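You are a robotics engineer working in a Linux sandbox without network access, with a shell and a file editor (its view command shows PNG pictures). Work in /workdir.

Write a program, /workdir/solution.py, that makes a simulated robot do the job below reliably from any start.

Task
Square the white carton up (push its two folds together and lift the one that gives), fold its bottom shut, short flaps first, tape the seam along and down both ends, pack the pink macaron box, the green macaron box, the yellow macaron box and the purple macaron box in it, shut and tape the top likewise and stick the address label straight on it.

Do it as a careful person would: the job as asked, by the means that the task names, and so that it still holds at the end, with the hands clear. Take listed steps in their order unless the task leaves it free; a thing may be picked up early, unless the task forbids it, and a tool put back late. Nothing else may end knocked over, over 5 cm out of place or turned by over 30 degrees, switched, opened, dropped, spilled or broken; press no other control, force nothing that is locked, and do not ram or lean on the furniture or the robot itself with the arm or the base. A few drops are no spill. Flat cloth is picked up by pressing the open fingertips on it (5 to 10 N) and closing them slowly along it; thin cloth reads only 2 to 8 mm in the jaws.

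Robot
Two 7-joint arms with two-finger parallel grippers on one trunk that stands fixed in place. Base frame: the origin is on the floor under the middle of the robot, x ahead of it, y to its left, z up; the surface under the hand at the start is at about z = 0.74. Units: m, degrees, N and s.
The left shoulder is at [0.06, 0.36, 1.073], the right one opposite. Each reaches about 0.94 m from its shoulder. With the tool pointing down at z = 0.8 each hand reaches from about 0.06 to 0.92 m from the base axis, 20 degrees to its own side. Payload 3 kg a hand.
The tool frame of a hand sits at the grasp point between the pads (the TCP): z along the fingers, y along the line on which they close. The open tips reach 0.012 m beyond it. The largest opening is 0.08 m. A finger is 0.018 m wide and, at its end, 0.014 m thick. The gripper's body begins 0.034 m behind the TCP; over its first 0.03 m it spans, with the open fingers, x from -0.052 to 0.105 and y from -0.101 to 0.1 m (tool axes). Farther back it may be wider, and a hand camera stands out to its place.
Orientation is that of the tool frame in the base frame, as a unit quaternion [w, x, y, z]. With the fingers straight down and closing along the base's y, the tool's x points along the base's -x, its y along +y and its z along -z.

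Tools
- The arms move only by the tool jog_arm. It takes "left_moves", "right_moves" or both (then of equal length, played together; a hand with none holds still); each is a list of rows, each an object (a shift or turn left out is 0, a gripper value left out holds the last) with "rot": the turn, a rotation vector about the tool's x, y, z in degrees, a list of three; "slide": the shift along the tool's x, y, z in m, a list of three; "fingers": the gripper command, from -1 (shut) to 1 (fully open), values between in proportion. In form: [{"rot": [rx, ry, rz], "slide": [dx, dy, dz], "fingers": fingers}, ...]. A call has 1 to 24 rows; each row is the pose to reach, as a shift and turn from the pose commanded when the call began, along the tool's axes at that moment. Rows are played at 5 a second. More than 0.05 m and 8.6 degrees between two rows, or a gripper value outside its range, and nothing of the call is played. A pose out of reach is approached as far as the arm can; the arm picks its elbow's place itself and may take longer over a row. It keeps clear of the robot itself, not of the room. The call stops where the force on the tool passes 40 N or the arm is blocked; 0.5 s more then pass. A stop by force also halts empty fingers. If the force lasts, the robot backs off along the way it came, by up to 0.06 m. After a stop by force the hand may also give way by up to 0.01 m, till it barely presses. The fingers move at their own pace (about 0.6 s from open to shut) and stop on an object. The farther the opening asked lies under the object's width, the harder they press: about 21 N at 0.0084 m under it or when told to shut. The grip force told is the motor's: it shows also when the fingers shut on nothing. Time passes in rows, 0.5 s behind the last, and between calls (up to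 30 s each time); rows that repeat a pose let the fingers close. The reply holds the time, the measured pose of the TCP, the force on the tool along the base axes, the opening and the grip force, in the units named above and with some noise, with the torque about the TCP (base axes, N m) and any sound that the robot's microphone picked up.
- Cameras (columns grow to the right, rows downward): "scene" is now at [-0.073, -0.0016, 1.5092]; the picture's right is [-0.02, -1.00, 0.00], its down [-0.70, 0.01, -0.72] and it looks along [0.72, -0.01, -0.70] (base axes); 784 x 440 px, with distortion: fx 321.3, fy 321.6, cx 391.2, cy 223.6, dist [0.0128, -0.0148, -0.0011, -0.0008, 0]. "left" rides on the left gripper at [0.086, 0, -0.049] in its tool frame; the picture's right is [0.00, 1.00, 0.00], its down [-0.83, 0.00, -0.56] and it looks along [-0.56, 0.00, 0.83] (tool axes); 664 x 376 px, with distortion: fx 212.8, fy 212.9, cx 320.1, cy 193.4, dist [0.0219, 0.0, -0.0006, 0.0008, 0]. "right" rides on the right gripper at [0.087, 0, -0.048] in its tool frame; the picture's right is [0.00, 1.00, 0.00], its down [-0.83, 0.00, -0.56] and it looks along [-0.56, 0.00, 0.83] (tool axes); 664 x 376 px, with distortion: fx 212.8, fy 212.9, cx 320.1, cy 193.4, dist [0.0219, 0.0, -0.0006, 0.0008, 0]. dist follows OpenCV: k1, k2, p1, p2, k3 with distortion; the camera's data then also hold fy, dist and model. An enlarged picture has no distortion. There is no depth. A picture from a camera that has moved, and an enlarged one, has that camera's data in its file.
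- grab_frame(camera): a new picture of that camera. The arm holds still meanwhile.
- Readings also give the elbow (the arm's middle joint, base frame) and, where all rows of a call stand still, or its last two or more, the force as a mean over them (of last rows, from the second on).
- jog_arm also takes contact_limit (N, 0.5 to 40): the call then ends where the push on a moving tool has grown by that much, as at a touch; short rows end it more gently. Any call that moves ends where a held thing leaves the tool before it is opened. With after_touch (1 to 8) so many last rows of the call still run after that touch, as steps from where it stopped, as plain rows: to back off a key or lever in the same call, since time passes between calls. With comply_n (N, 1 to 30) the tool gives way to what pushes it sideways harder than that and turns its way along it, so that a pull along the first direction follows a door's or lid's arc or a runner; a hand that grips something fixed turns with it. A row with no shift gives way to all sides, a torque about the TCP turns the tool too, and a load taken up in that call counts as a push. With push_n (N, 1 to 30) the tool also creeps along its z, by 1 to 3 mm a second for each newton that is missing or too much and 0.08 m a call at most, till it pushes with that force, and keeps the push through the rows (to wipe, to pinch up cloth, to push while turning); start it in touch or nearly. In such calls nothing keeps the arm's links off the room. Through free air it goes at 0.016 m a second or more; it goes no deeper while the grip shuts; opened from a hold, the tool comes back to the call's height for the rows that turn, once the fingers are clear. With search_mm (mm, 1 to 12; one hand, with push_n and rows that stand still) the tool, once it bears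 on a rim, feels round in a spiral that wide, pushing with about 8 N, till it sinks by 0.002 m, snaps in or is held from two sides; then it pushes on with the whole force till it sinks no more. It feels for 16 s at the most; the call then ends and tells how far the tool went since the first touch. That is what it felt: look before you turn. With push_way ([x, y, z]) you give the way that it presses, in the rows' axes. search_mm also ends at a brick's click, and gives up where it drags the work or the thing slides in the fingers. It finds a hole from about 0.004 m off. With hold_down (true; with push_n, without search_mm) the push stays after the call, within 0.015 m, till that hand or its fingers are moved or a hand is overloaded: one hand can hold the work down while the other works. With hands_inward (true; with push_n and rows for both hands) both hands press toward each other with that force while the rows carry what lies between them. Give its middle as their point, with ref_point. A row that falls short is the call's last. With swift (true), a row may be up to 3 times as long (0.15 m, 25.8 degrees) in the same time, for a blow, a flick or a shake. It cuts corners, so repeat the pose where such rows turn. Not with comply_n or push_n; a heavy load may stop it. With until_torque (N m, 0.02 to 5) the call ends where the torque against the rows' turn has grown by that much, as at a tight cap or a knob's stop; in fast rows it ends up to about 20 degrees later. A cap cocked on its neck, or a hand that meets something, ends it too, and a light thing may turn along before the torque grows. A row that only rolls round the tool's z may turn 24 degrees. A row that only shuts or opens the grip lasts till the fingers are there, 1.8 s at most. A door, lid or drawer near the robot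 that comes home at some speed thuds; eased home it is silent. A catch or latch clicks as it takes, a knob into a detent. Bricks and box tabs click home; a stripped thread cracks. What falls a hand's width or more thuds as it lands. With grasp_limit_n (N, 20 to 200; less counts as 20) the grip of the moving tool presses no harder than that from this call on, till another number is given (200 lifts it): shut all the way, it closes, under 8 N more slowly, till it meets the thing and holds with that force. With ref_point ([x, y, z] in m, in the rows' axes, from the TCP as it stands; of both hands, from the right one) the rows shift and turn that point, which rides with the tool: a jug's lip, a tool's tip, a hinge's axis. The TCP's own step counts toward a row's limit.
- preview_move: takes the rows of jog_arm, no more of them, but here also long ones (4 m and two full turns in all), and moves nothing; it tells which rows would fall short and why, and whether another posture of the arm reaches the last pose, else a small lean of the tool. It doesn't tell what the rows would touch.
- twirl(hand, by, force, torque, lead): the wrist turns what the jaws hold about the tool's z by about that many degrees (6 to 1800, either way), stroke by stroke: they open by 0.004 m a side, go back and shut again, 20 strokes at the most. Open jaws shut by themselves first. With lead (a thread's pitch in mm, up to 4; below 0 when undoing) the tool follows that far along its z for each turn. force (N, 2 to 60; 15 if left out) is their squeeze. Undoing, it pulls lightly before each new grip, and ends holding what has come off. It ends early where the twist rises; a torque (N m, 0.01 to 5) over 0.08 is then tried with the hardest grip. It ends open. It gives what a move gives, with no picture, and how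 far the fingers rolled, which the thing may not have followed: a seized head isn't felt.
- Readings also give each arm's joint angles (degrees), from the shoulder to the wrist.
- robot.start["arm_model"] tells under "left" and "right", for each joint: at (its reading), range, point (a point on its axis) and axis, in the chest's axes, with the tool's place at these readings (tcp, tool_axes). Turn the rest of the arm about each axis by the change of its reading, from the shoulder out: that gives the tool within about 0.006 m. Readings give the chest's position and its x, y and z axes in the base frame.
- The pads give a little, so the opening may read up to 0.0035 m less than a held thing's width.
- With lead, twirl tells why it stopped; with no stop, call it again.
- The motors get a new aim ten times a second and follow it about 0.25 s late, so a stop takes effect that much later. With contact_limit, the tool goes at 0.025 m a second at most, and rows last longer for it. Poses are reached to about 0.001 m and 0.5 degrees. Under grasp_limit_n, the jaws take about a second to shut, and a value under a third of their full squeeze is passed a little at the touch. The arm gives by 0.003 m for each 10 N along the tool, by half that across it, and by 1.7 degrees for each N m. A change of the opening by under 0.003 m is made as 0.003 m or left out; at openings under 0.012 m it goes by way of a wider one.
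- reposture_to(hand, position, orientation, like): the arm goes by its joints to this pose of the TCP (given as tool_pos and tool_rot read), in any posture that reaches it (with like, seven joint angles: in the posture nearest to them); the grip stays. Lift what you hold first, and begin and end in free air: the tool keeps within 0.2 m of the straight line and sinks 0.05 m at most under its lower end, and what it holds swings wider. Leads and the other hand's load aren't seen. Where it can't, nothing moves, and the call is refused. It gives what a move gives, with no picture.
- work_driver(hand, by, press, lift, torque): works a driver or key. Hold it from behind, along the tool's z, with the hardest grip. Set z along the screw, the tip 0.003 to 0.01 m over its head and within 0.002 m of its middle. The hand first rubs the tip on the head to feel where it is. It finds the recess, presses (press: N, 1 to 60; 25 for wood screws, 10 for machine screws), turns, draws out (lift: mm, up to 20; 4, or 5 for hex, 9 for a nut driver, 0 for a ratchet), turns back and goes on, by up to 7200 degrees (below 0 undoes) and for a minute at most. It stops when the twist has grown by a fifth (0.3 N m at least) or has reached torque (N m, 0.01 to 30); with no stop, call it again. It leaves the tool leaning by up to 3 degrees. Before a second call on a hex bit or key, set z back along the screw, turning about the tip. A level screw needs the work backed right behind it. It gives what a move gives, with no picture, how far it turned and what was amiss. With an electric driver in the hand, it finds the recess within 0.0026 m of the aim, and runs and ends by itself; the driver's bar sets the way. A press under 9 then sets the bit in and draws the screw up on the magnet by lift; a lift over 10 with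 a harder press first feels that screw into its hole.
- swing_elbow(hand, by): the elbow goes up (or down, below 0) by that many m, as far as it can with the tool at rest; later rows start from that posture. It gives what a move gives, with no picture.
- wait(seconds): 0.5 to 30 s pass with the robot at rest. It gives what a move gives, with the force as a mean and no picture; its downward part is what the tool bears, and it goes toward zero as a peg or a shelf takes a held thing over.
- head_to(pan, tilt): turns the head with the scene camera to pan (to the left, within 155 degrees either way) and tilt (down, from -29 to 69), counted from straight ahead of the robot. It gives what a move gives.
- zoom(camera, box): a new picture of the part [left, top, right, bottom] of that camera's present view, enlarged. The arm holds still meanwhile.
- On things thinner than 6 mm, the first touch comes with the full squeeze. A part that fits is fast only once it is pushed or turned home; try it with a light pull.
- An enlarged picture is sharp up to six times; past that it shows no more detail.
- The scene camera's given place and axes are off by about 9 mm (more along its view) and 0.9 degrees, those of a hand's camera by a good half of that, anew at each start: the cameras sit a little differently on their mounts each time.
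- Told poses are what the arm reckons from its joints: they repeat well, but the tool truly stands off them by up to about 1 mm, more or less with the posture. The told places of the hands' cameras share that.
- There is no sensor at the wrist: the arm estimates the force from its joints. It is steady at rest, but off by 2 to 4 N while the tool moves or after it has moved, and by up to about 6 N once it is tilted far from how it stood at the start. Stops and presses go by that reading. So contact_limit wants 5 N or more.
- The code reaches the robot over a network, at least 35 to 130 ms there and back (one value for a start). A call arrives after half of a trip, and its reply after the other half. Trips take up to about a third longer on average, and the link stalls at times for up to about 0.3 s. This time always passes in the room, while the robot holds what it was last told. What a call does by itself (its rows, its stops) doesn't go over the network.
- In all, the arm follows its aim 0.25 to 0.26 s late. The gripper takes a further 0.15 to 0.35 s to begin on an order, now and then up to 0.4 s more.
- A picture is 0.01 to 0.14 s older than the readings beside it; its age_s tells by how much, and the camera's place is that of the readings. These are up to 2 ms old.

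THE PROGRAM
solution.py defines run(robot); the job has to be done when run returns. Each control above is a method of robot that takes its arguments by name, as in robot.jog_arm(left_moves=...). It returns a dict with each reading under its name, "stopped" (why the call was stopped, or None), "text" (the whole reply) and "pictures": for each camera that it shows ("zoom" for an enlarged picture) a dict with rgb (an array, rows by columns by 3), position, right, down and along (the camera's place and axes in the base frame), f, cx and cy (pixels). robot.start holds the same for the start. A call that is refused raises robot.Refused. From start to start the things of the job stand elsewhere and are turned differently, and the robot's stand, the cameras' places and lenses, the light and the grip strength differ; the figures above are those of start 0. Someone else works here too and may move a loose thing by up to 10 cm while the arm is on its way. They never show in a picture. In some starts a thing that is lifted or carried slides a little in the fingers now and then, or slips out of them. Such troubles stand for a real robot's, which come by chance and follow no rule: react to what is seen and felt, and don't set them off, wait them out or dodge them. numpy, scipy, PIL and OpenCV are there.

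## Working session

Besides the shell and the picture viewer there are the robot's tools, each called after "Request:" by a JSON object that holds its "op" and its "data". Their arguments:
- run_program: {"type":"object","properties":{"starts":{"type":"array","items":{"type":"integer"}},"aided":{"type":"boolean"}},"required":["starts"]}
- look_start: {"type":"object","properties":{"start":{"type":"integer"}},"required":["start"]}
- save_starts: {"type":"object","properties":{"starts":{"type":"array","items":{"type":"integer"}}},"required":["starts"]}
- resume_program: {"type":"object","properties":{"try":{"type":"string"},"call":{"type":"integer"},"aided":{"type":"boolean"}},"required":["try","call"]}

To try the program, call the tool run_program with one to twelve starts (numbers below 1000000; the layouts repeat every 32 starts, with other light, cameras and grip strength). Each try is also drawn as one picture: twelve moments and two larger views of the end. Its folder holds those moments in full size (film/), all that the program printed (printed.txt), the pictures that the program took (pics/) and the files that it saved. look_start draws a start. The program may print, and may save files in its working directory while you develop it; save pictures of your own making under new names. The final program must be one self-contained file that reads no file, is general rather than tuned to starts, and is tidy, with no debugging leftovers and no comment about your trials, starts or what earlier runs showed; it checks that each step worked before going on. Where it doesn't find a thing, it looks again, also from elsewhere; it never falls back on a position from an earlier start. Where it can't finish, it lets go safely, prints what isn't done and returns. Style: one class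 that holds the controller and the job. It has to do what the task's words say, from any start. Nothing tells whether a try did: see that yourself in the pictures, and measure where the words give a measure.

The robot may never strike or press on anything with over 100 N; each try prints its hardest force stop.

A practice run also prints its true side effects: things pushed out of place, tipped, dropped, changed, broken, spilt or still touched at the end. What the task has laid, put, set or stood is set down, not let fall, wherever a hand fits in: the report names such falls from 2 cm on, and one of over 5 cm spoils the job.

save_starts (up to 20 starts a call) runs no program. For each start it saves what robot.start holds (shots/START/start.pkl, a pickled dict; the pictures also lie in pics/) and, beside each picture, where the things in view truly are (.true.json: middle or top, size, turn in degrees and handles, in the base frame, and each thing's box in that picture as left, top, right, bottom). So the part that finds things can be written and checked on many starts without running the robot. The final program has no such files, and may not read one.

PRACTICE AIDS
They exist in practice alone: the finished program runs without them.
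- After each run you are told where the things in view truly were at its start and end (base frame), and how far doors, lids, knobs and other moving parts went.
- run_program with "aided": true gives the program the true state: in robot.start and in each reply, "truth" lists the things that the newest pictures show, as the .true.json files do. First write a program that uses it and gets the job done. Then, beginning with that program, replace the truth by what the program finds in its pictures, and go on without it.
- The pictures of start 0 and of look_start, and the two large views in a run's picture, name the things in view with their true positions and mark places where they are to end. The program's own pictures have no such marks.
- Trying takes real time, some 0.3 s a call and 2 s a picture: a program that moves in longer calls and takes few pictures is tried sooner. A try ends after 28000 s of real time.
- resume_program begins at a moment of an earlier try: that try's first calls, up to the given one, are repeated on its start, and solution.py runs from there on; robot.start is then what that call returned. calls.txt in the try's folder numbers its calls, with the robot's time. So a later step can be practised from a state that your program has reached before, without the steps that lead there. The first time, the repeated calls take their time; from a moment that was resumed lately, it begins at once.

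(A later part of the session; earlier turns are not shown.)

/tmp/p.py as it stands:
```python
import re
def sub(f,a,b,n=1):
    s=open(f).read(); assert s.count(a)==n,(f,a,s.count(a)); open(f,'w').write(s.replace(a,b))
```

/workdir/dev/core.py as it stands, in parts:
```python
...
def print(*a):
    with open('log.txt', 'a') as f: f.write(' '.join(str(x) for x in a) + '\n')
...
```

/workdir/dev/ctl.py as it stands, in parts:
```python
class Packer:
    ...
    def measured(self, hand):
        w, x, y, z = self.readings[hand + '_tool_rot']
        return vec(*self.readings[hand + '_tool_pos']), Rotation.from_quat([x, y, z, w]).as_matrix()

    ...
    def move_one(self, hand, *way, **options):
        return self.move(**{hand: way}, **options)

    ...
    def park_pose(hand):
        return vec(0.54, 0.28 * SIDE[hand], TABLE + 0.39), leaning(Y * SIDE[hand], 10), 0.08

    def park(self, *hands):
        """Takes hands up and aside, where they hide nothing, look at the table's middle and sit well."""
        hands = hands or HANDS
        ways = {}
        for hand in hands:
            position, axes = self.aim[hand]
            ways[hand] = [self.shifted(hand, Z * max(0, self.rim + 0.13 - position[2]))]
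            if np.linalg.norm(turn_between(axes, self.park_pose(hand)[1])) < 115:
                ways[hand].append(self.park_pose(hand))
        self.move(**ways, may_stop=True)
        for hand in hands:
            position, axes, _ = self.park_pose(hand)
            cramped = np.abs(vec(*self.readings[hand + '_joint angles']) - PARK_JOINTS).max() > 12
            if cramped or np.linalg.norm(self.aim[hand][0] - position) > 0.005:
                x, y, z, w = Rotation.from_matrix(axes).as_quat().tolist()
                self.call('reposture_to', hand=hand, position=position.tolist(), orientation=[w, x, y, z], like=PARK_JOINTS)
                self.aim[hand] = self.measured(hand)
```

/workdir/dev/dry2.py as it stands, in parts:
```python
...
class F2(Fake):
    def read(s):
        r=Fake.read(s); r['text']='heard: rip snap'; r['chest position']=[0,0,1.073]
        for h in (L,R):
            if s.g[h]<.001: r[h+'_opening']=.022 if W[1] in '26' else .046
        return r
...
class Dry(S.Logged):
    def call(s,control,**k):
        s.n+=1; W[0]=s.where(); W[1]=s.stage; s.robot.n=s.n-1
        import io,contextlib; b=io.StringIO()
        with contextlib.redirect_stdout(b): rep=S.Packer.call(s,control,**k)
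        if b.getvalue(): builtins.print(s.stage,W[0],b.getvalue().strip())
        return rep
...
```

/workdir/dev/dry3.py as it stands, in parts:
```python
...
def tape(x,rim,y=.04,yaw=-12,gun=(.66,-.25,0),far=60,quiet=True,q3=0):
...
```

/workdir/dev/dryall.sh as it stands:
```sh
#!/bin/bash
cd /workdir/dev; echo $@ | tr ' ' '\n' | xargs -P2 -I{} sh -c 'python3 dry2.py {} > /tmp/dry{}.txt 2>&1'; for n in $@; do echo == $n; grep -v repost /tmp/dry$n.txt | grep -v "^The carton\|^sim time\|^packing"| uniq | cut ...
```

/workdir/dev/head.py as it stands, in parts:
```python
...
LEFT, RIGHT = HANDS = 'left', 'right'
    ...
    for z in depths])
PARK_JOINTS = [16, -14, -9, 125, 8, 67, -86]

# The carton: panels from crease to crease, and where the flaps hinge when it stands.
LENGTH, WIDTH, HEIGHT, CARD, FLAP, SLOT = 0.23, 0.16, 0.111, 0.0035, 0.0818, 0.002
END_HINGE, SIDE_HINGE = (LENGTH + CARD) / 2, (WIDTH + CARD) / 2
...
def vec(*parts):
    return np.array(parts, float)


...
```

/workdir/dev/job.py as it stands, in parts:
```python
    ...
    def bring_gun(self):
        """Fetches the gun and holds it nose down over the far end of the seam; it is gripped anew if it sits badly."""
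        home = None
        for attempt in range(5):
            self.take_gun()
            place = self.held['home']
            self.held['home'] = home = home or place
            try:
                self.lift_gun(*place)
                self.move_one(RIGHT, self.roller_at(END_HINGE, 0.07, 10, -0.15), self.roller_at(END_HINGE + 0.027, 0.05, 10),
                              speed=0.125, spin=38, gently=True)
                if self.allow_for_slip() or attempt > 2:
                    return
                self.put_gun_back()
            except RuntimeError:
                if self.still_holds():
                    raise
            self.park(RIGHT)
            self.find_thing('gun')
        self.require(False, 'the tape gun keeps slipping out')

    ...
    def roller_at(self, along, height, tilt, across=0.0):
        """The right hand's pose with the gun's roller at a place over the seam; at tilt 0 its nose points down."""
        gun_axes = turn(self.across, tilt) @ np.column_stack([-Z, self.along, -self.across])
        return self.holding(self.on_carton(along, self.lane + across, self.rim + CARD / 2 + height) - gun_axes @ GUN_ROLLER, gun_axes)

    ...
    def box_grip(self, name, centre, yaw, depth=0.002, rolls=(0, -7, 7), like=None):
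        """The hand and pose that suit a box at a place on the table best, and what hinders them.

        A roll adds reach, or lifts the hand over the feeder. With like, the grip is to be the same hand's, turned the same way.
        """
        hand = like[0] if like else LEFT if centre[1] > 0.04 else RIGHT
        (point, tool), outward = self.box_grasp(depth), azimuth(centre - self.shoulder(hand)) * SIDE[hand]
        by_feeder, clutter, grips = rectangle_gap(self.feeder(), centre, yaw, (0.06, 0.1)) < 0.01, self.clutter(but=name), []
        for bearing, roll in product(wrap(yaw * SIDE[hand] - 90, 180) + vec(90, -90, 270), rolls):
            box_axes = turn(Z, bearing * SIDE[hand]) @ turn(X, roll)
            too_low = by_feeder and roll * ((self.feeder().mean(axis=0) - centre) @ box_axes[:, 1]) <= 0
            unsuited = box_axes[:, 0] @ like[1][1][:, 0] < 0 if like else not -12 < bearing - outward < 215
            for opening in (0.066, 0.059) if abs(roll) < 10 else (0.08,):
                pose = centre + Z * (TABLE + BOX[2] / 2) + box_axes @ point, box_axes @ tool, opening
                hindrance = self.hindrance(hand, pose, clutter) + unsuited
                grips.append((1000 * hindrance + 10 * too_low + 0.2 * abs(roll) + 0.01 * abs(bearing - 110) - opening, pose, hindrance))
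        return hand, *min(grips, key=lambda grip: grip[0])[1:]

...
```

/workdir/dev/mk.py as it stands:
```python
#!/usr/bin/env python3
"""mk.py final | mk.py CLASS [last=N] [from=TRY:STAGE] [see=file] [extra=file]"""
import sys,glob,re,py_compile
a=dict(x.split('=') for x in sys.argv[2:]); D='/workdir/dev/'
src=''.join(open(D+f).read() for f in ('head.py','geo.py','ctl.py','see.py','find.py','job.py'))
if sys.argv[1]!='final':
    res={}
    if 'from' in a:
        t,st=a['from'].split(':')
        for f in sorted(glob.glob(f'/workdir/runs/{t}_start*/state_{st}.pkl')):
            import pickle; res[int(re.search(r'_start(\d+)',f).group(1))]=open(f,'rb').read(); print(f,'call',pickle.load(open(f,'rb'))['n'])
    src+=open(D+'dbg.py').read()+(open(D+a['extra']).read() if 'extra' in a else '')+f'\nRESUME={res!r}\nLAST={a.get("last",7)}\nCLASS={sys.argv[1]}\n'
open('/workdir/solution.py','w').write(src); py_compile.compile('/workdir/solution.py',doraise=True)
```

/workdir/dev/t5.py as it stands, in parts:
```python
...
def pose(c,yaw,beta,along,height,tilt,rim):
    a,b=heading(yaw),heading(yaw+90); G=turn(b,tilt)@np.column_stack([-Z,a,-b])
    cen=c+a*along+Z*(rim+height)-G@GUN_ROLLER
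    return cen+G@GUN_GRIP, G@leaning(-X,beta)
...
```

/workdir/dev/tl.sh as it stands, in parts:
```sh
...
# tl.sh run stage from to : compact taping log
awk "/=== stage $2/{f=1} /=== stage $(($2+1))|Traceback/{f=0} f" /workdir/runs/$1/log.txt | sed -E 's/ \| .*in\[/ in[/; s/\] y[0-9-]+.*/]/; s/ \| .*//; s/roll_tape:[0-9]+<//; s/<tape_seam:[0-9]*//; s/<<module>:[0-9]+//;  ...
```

```bash
cd /workdir/dev; python3 dry2.py 12 -v 2>&1 | grep -E "^2 " | sed -E 's/clear \([^)]*\)//; s/ l err.*q\[[^]]*\] r/ r/; s/roll_tape:[0-9]+<//' | cut -c1-190 | awk 'NR%2==0 || /lift_gun|bring/'; python3 dry3.py all
```

```text
2 hold_seam:1014<tape_seam:1090 call 64  wall (0.155, 99) el [  67 -357 1400] l err 0.000 lim (33, 4) low 0.948 q[ 10   3  28 141 -31  20  53]
2 take_gun:959<bring_gun:983 call 65  wall (0.157, 99) el [ 237 -343 1347] r err 0.000 lim (49, 4) low 0.907 q[  2  18   8 122   0  53  12]
2 take_gun:962<bring_gun:983 call 66  wall (0.17, 99) el [ 272 -341 1321] r err 0.000 lim (52, 4) low 0.842 q[  2  26   8 122  -1  46  12]
2 take_gun:963<bring_gun:983 call 67  wall (0.172, 99) el [ 296 -338 1298] r err 0.000 lim (52, 4) low 0.797 q[  3  32   7 121  -2  41  13]
2 take_hold:630<take_gun:963 call 68  wall (0.174, 99) el [ 296 -338 1298] r err 0.000 lim (53, 4) low 0.797 q[  3  32   7 121  -2  41  13]
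2 lift_gun:976<bring_gun:987 call 69  wall (0.106, 99) el [ 293 -406 1297] r err 0.000 lim (53, 4) low 0.801 q[-18  33  18 113  21  61 -13]
2 lift_gun:977<bring_gun:987 call 70  wall (0.084, 24) el [ 227 -414 1349] r err 0.000 lim (60, 4) low 0.811 q[-28  18  22 111  35  84 -19]
2 bring_gun:988<tape_seam:1093 call 71  wall (0.076, 24) el [ 230 -401 1349] r err 0.000 lim (60, 5) low 0.952 q[-28  19  32 112 104  80  57]
2 bring_gun:988<tape_seam:1093 call 72  wall (0.113, 99) el [ 296 -370 1299] r err 0.000 lim (58, 5) low 1.049 q[-14  34  34  95 105  65  55]
2 feel_for_carton:45 call 74  wall (0.161, 99) el [ 377 -351 1150] r err 0.000 lim (20, 7) low 0.837 q[ -5  63  28  69 100  56  99]
2 tape_stretch:1056 call 76  wall (0.154, 99) el [ 366 -358 1188] r err 0.000 lim (20, 7) low 0.837 q[ -7  56  30  76 102  54  99]
2 round_corner:1081 call 78  wall (0.138, 99) el [ 284 -373 1311] r err 0.000 lim (56, 5) low 1.003 q[-16  31  36 103 108  67  45]
2 feel_for_carton:45 call 80  wall (0.139, 99) el [ 282 -373 1312] r err 0.000 lim (56, 5) low 1.012 q[-16  30  36 106 108  68  41]
2 tape_top:1070 call 82  wall (0.146, 99) el [ 216 -357 1360] r err 0.000 lim (47, 5) low 1.015 q[-19  16  40 124 117  74  28]
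2 hold_beside_seam:1021<tape_seam:1099 call 84  wall (0.155, 99) el [ 216 -357 1360] l err 0.000 lim (51, 4) low 0.908 q[  21   14    1  123   55   50 -120]
2 tape_top:1070 call 86  wall (0.176, 99) el [ 118 -317 1392] r err 0.000 lim (31, 4) low 1.019 q[-18  -3  45 143 128  81  18]
2 round_corner:1081 call 88  wall (0.216, 99) el [ -19 -275 1378] r err 0.000 lim (11, 4) low 0.953 q[ -9 -24  60 163 144  86 -27]
2 feel_for_carton:45 call 90  wall (0.249, 99) el [  55 -263 1385] r err 0.000 lim (11, 4) low 0.865 q[-29 -11  85 163 145  82 -67]
2 tape_stretch:1056 call 92  wall (0.248, 99) el [  35 -186 1349] r err 0.000 lim (12, 4) low 0.823 q[-56 -24 114 161 150  95 -63]
2 tape_seam:1103<<module>:58 !! call 94  wall (0.011, 99) el [ 176 -501 1344] r err 0.000 lim (16, 4) low 0.928 q[-74  39 118 152 130  46 -13]
2 put_down:682<put_gun_back:1002 !! call 96  wall (-0.055, 99) el [ 201 -441 1356] r err 0.000 lim (38, 4) low 1.053 q[-59  22  74 112  -9  77  27]
2 put_down:685<put_gun_back:1002 call 98  wall (0.042, 99) el [ 292 -470 1275] r err 0.000 lim (53, 4) low 0.832 q[-40  41  50 120 -37  53  36]
2 release:675<put_down:691 call 100  wall (0.041, 99) el [ 309 -471 1253] r err 0.000 lim (53, 2) low 0.795 q[-37  46  46 119 -40  50  38]
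2 tape_seam:1105<<module>:58 call 102  wall (0.043, 99) el [ 292 -469 1275] l err 0.000 lim (51, 4) low 0.938 q[  17    8   -3  123   49   59 -118]
2 park:360<tape_seam:1106 repost right 0.0 0.0 [ 16. -14.  -9. 125.   8.  67. -86.]
0.475 B wall 0.025 err 0.000 lim (5, 5) clear 0.025 | T wall 0.026 err 0.000 lim (9, 5) clear 0.025 |
0.485 B wall 0.025 err 0.000 lim (7, 5) clear 0.025 | T wall 0.026 err 0.000 lim (11, 5) clear 0.025 |
0.5 B wall 0.025 err 0.000 lim (10, 5) clear 0.025 | T wall 0.026 err 0.000 lim (13, 4) clear 0.025 |
0.53 B wall 0.025 err 0.000 lim (13, 4) clear 0.025 | T wall 0.025 err 0.000 lim (17, 4) clear 0.025 |
0.56 B wall 0.024 err 0.000 lim (15, 7) clear 0.025 | T wall 0.025 err 0.000 lim (18, 7) clear 0.025 |
0.58 B wall 0.024 err 0.000 lim (15, 7) clear 0.025 | T wall 0.025 err 0.000 lim (18, 7) clear 0.025 |
```

```bash
cd /workdir/dev; cat > /tmp/e.py <<'E'
exec(open('/tmp/p.py').read())
sub('ctl.py',"""            position, axes, _ = self.park_pose(hand)
            cramped = np.abs(vec(*self.readings[hand + '_joint angles']) - PARK_JOINTS).max() > 12
            if cramped or np.linalg.norm(self.aim[hand][0] - position) > 0.005:
                x, y, z, w = Rotation.from_matrix(axes).as_quat().tolist()
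                self.call('reposture_to', hand=hand, position=position.tolist(), orientation=[w, x, y, z], like=PARK_JOINTS)
                self.aim[hand] = self.measured(hand)
""","""            cramped = np.abs(vec(*self.readings[hand + '_joint angles']) - PARK_JOINTS).max() > 12
            if cramped or np.linalg.norm(self.aim[hand][0] - self.park_pose(hand)[0]) > 0.005:
                self.take_posture(hand, self.park_pose(hand), PARK_JOINTS)

    def take_posture(self, hand, pose, joints):
        x, y, z, w = Rotation.from_matrix(pose[1]).as_quat().tolist()
        self.call('reposture_to', hand=hand, position=pose[0].tolist(), orientation=[w, x, y, z], like=joints)
        self.aim[hand] = self.measured(hand)
""")
sub('head.py',"PARK_JOINTS = [16, -14, -9, 125, 8, 67, -86]\n","PARK_JOINTS = [16, -14, -9, 125, 8, 67, -86]\nTAPING_JOINTS = [-12, 18, 14, 112, 112, 88, 55]  # from here the right arm follows the whole seam within its joints' ranges\n")
sub('job.py',"""                self.move_one(RIGHT, self.roller_at(END_HINGE, 0.07, 10, -0.15), self.roller_at(END_HINGE + 0.027, 0.05, 10),
                              speed=0.125, spin=38, gently=True)
""","""                self.move_one(RIGHT, self.roller_at(END_HINGE, 0.07, 10, -0.15), speed=0.125, spin=38, gently=True)
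                self.take_posture(RIGHT, self.aim[RIGHT], TAPING_JOINTS)
                self.move_one(RIGHT, self.roller_at(END_HINGE + 0.027, 0.05, 10), speed=0.125, gently=True)
""")
sub('job.py',"not -12 < bearing - outward < 215","not -5 < bearing - outward < 215")
E
python3 /tmp/e.py; ./mk.py Logged; grep -n "def reposture_to" -A6 dry.py | cut -c1-200; cat > t32.py <<'E'
import sys; K=sys.argv[1:]; sys.argv=['x','.5','B']
exec(open('/workdir/dev/dry3.py').read().split("if __name__")[0])
for q3 in map(float,K):
    S.TAPING_JOINTS=[2-q3,18,q3,112,119-q3/2,88,55]
    builtins.print('q3',q3,*['x%.3f%s w%.3f e%.3f l%s |'%(x,r,*tape(x,r,y=y)[:3]) for x,y in ((.48,.04),(.59,0)) for r in 'BT'])
E
python3 t32.py -4 4 10 16 > /tmp/a0 & python3 t32.py 22 28 34 > /tmp/a1; wait; cat /tmp/a0 /tmp/a1;  python3 dry2.py 12 -v 2>&1 | grep -E "^2 " | grep -E "repost|bring"| cut -c1-200
```

```text
48:    def reposture_to(s,hand,position,orientation,like=None):
49-        o=orientation; s.q[hand],e,ea,_=ik(hand,np.array(position),Rot.from_quat([*o[1:],o[0]]).as_matrix(),like or HOME[hand],it=100)
50-        builtins.print('   repost',hand,round(e,3),round(ea,1),np.round(s.q[hand])); return s.read()
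51-    def swing_elbow(s,hand,by):
52-        s.q[hand]=swing(hand,s.q[hand],by)
53-        if '-v' in sys.argv: builtins.print('   swing',round(by,3),np.round(s.q[hand]),np.round(elbow(hand,s.q[hand])*1000))
54-        return s.read()
q3 -4.0 x0.480B w0.025 e0.000 l(9, 5) | x0.480T w0.026 e0.000 l(12, 4) | x0.590B w0.016 e0.000 l(13, 7) | x0.590T w0.017 e0.000 l(16, 7) |
q3 4.0 x0.480B w0.025 e0.000 l(9, 5) | x0.480T w0.026 e0.000 l(11, 4) | x0.590B w0.016 e0.000 l(14, 7) | x0.590T w0.017 e0.000 l(17, 7) |
q3 10.0 x0.480B w0.025 e0.000 l(8, 5) | x0.480T w0.026 e0.000 l(11, 4) | x0.590B w0.016 e0.000 l(14, 7) | x0.590T w0.017 e0.000 l(18, 4) |
q3 16.0 x0.480B w0.025 e0.000 l(7, 5) | x0.480T w0.026 e0.000 l(10, 5) | x0.590B w0.016 e0.000 l(15, 4) | x0.590T w0.017 e0.000 l(18, 4) |
q3 22.0 x0.480B w-0.170 e0.001 l(0, 5) | x0.480T w0.026 e0.000 l(9, 5) | x0.590B w0.016 e0.000 l(15, 4) | x0.590T w0.017 e0.000 l(18, 4) |
q3 28.0 x0.480B w0.025 e0.001 l(0, 5) | x0.480T w0.026 e0.000 l(7, 5) | x0.590B w0.016 e0.000 l(14, 4) | x0.590T w0.017 e0.000 l(19, 2) |
q3 34.0 x0.480B w0.025 e0.001 l(0, 5) | x0.480T w0.026 e0.001 l(5, 5) | x0.590B w0.016 e0.000 l(14, 4) | x0.590T w0.017 e0.000 l(19, 2) |
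2 take_gun:962<bring_gun:986 call 65 clear (0.153, 14, 4, 12) wall (0.157, 99) el [ 237 -343 1347] r err 0.000 lim (49, 4) low 0.907 q[  2  18   8 122   0  53  12]
2 take_gun:965<bring_gun:986 call 66 clear (0.141, 1, 4, 26) wall (0.17, 99) el [ 272 -341 1321] r err 0.000 lim (52, 4) low 0.842 q[  2  26   8 122  -1  46  12]
2 take_gun:966<bring_gun:986 call 67 clear (0.137, 2, 4, 26) wall (0.172, 99) el [ 296 -338 1298] r err 0.000 lim (52, 4) low 0.797 q[  3  32   7 121  -2  41  13]
2 lift_gun:979<bring_gun:990 call 69 clear (0.144, 0, 4, 26) wall (0.106, 99) el [ 293 -406 1297] r err 0.000 lim (53, 4) low 0.801 q[-18  33  18 113  21  61 -13]
2 lift_gun:980<bring_gun:990 call 70 clear (0.221, 3, 4, 12) wall (0.084, 24) el [ 227 -414 1349] r err 0.000 lim (60, 4) low 0.811 q[-28  18  22 111  35  84 -19]
2 bring_gun:991<tape_seam:1097 call 71 clear (0.226, 16, 5, 4) wall (0.076, 24) el [ 224 -402 1352] r err 0.000 lim (61, 4) low 0.952 q[-29  18  32 113 103  81  58]
2 take_posture:363<bring_gun:992 repost right 0.0 0.0 [-12.  16.  13. 114. 107.  86.  59.]
2 bring_gun:993<tape_seam:1097 call 73 clear (0.189, 9, 5, 24) wall (0.136, 99) el [ 287 -339 1307] r err 0.000 lim (52, 5) low 1.049 q[ -1  30  18  95 112  71  57]
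2 take_posture:363<park:359 repost right 0.0 0.0 [ 16. -14.  -9. 125.   8.  67. -86.]
```

```bash
cd /workdir/dev; sed -i 's/TAPING_JOINTS = \[-12, 18, 14, 112, 112, 88, 55\]/TAPING_JOINTS = [-2, 16, 3, 114, 110, 88, 59]/' head.py; ./mk.py Logged; ./dryall.sh 12 13 2 5
```

```text
== 12
== 13
drawn pink [-0.0317  0.0244  0.    ]
drawn purple [-0.0249  0.0018  0.    ]
== 2
== 5
drawn purple [-0.1067 -0.0549  0.    ]
```

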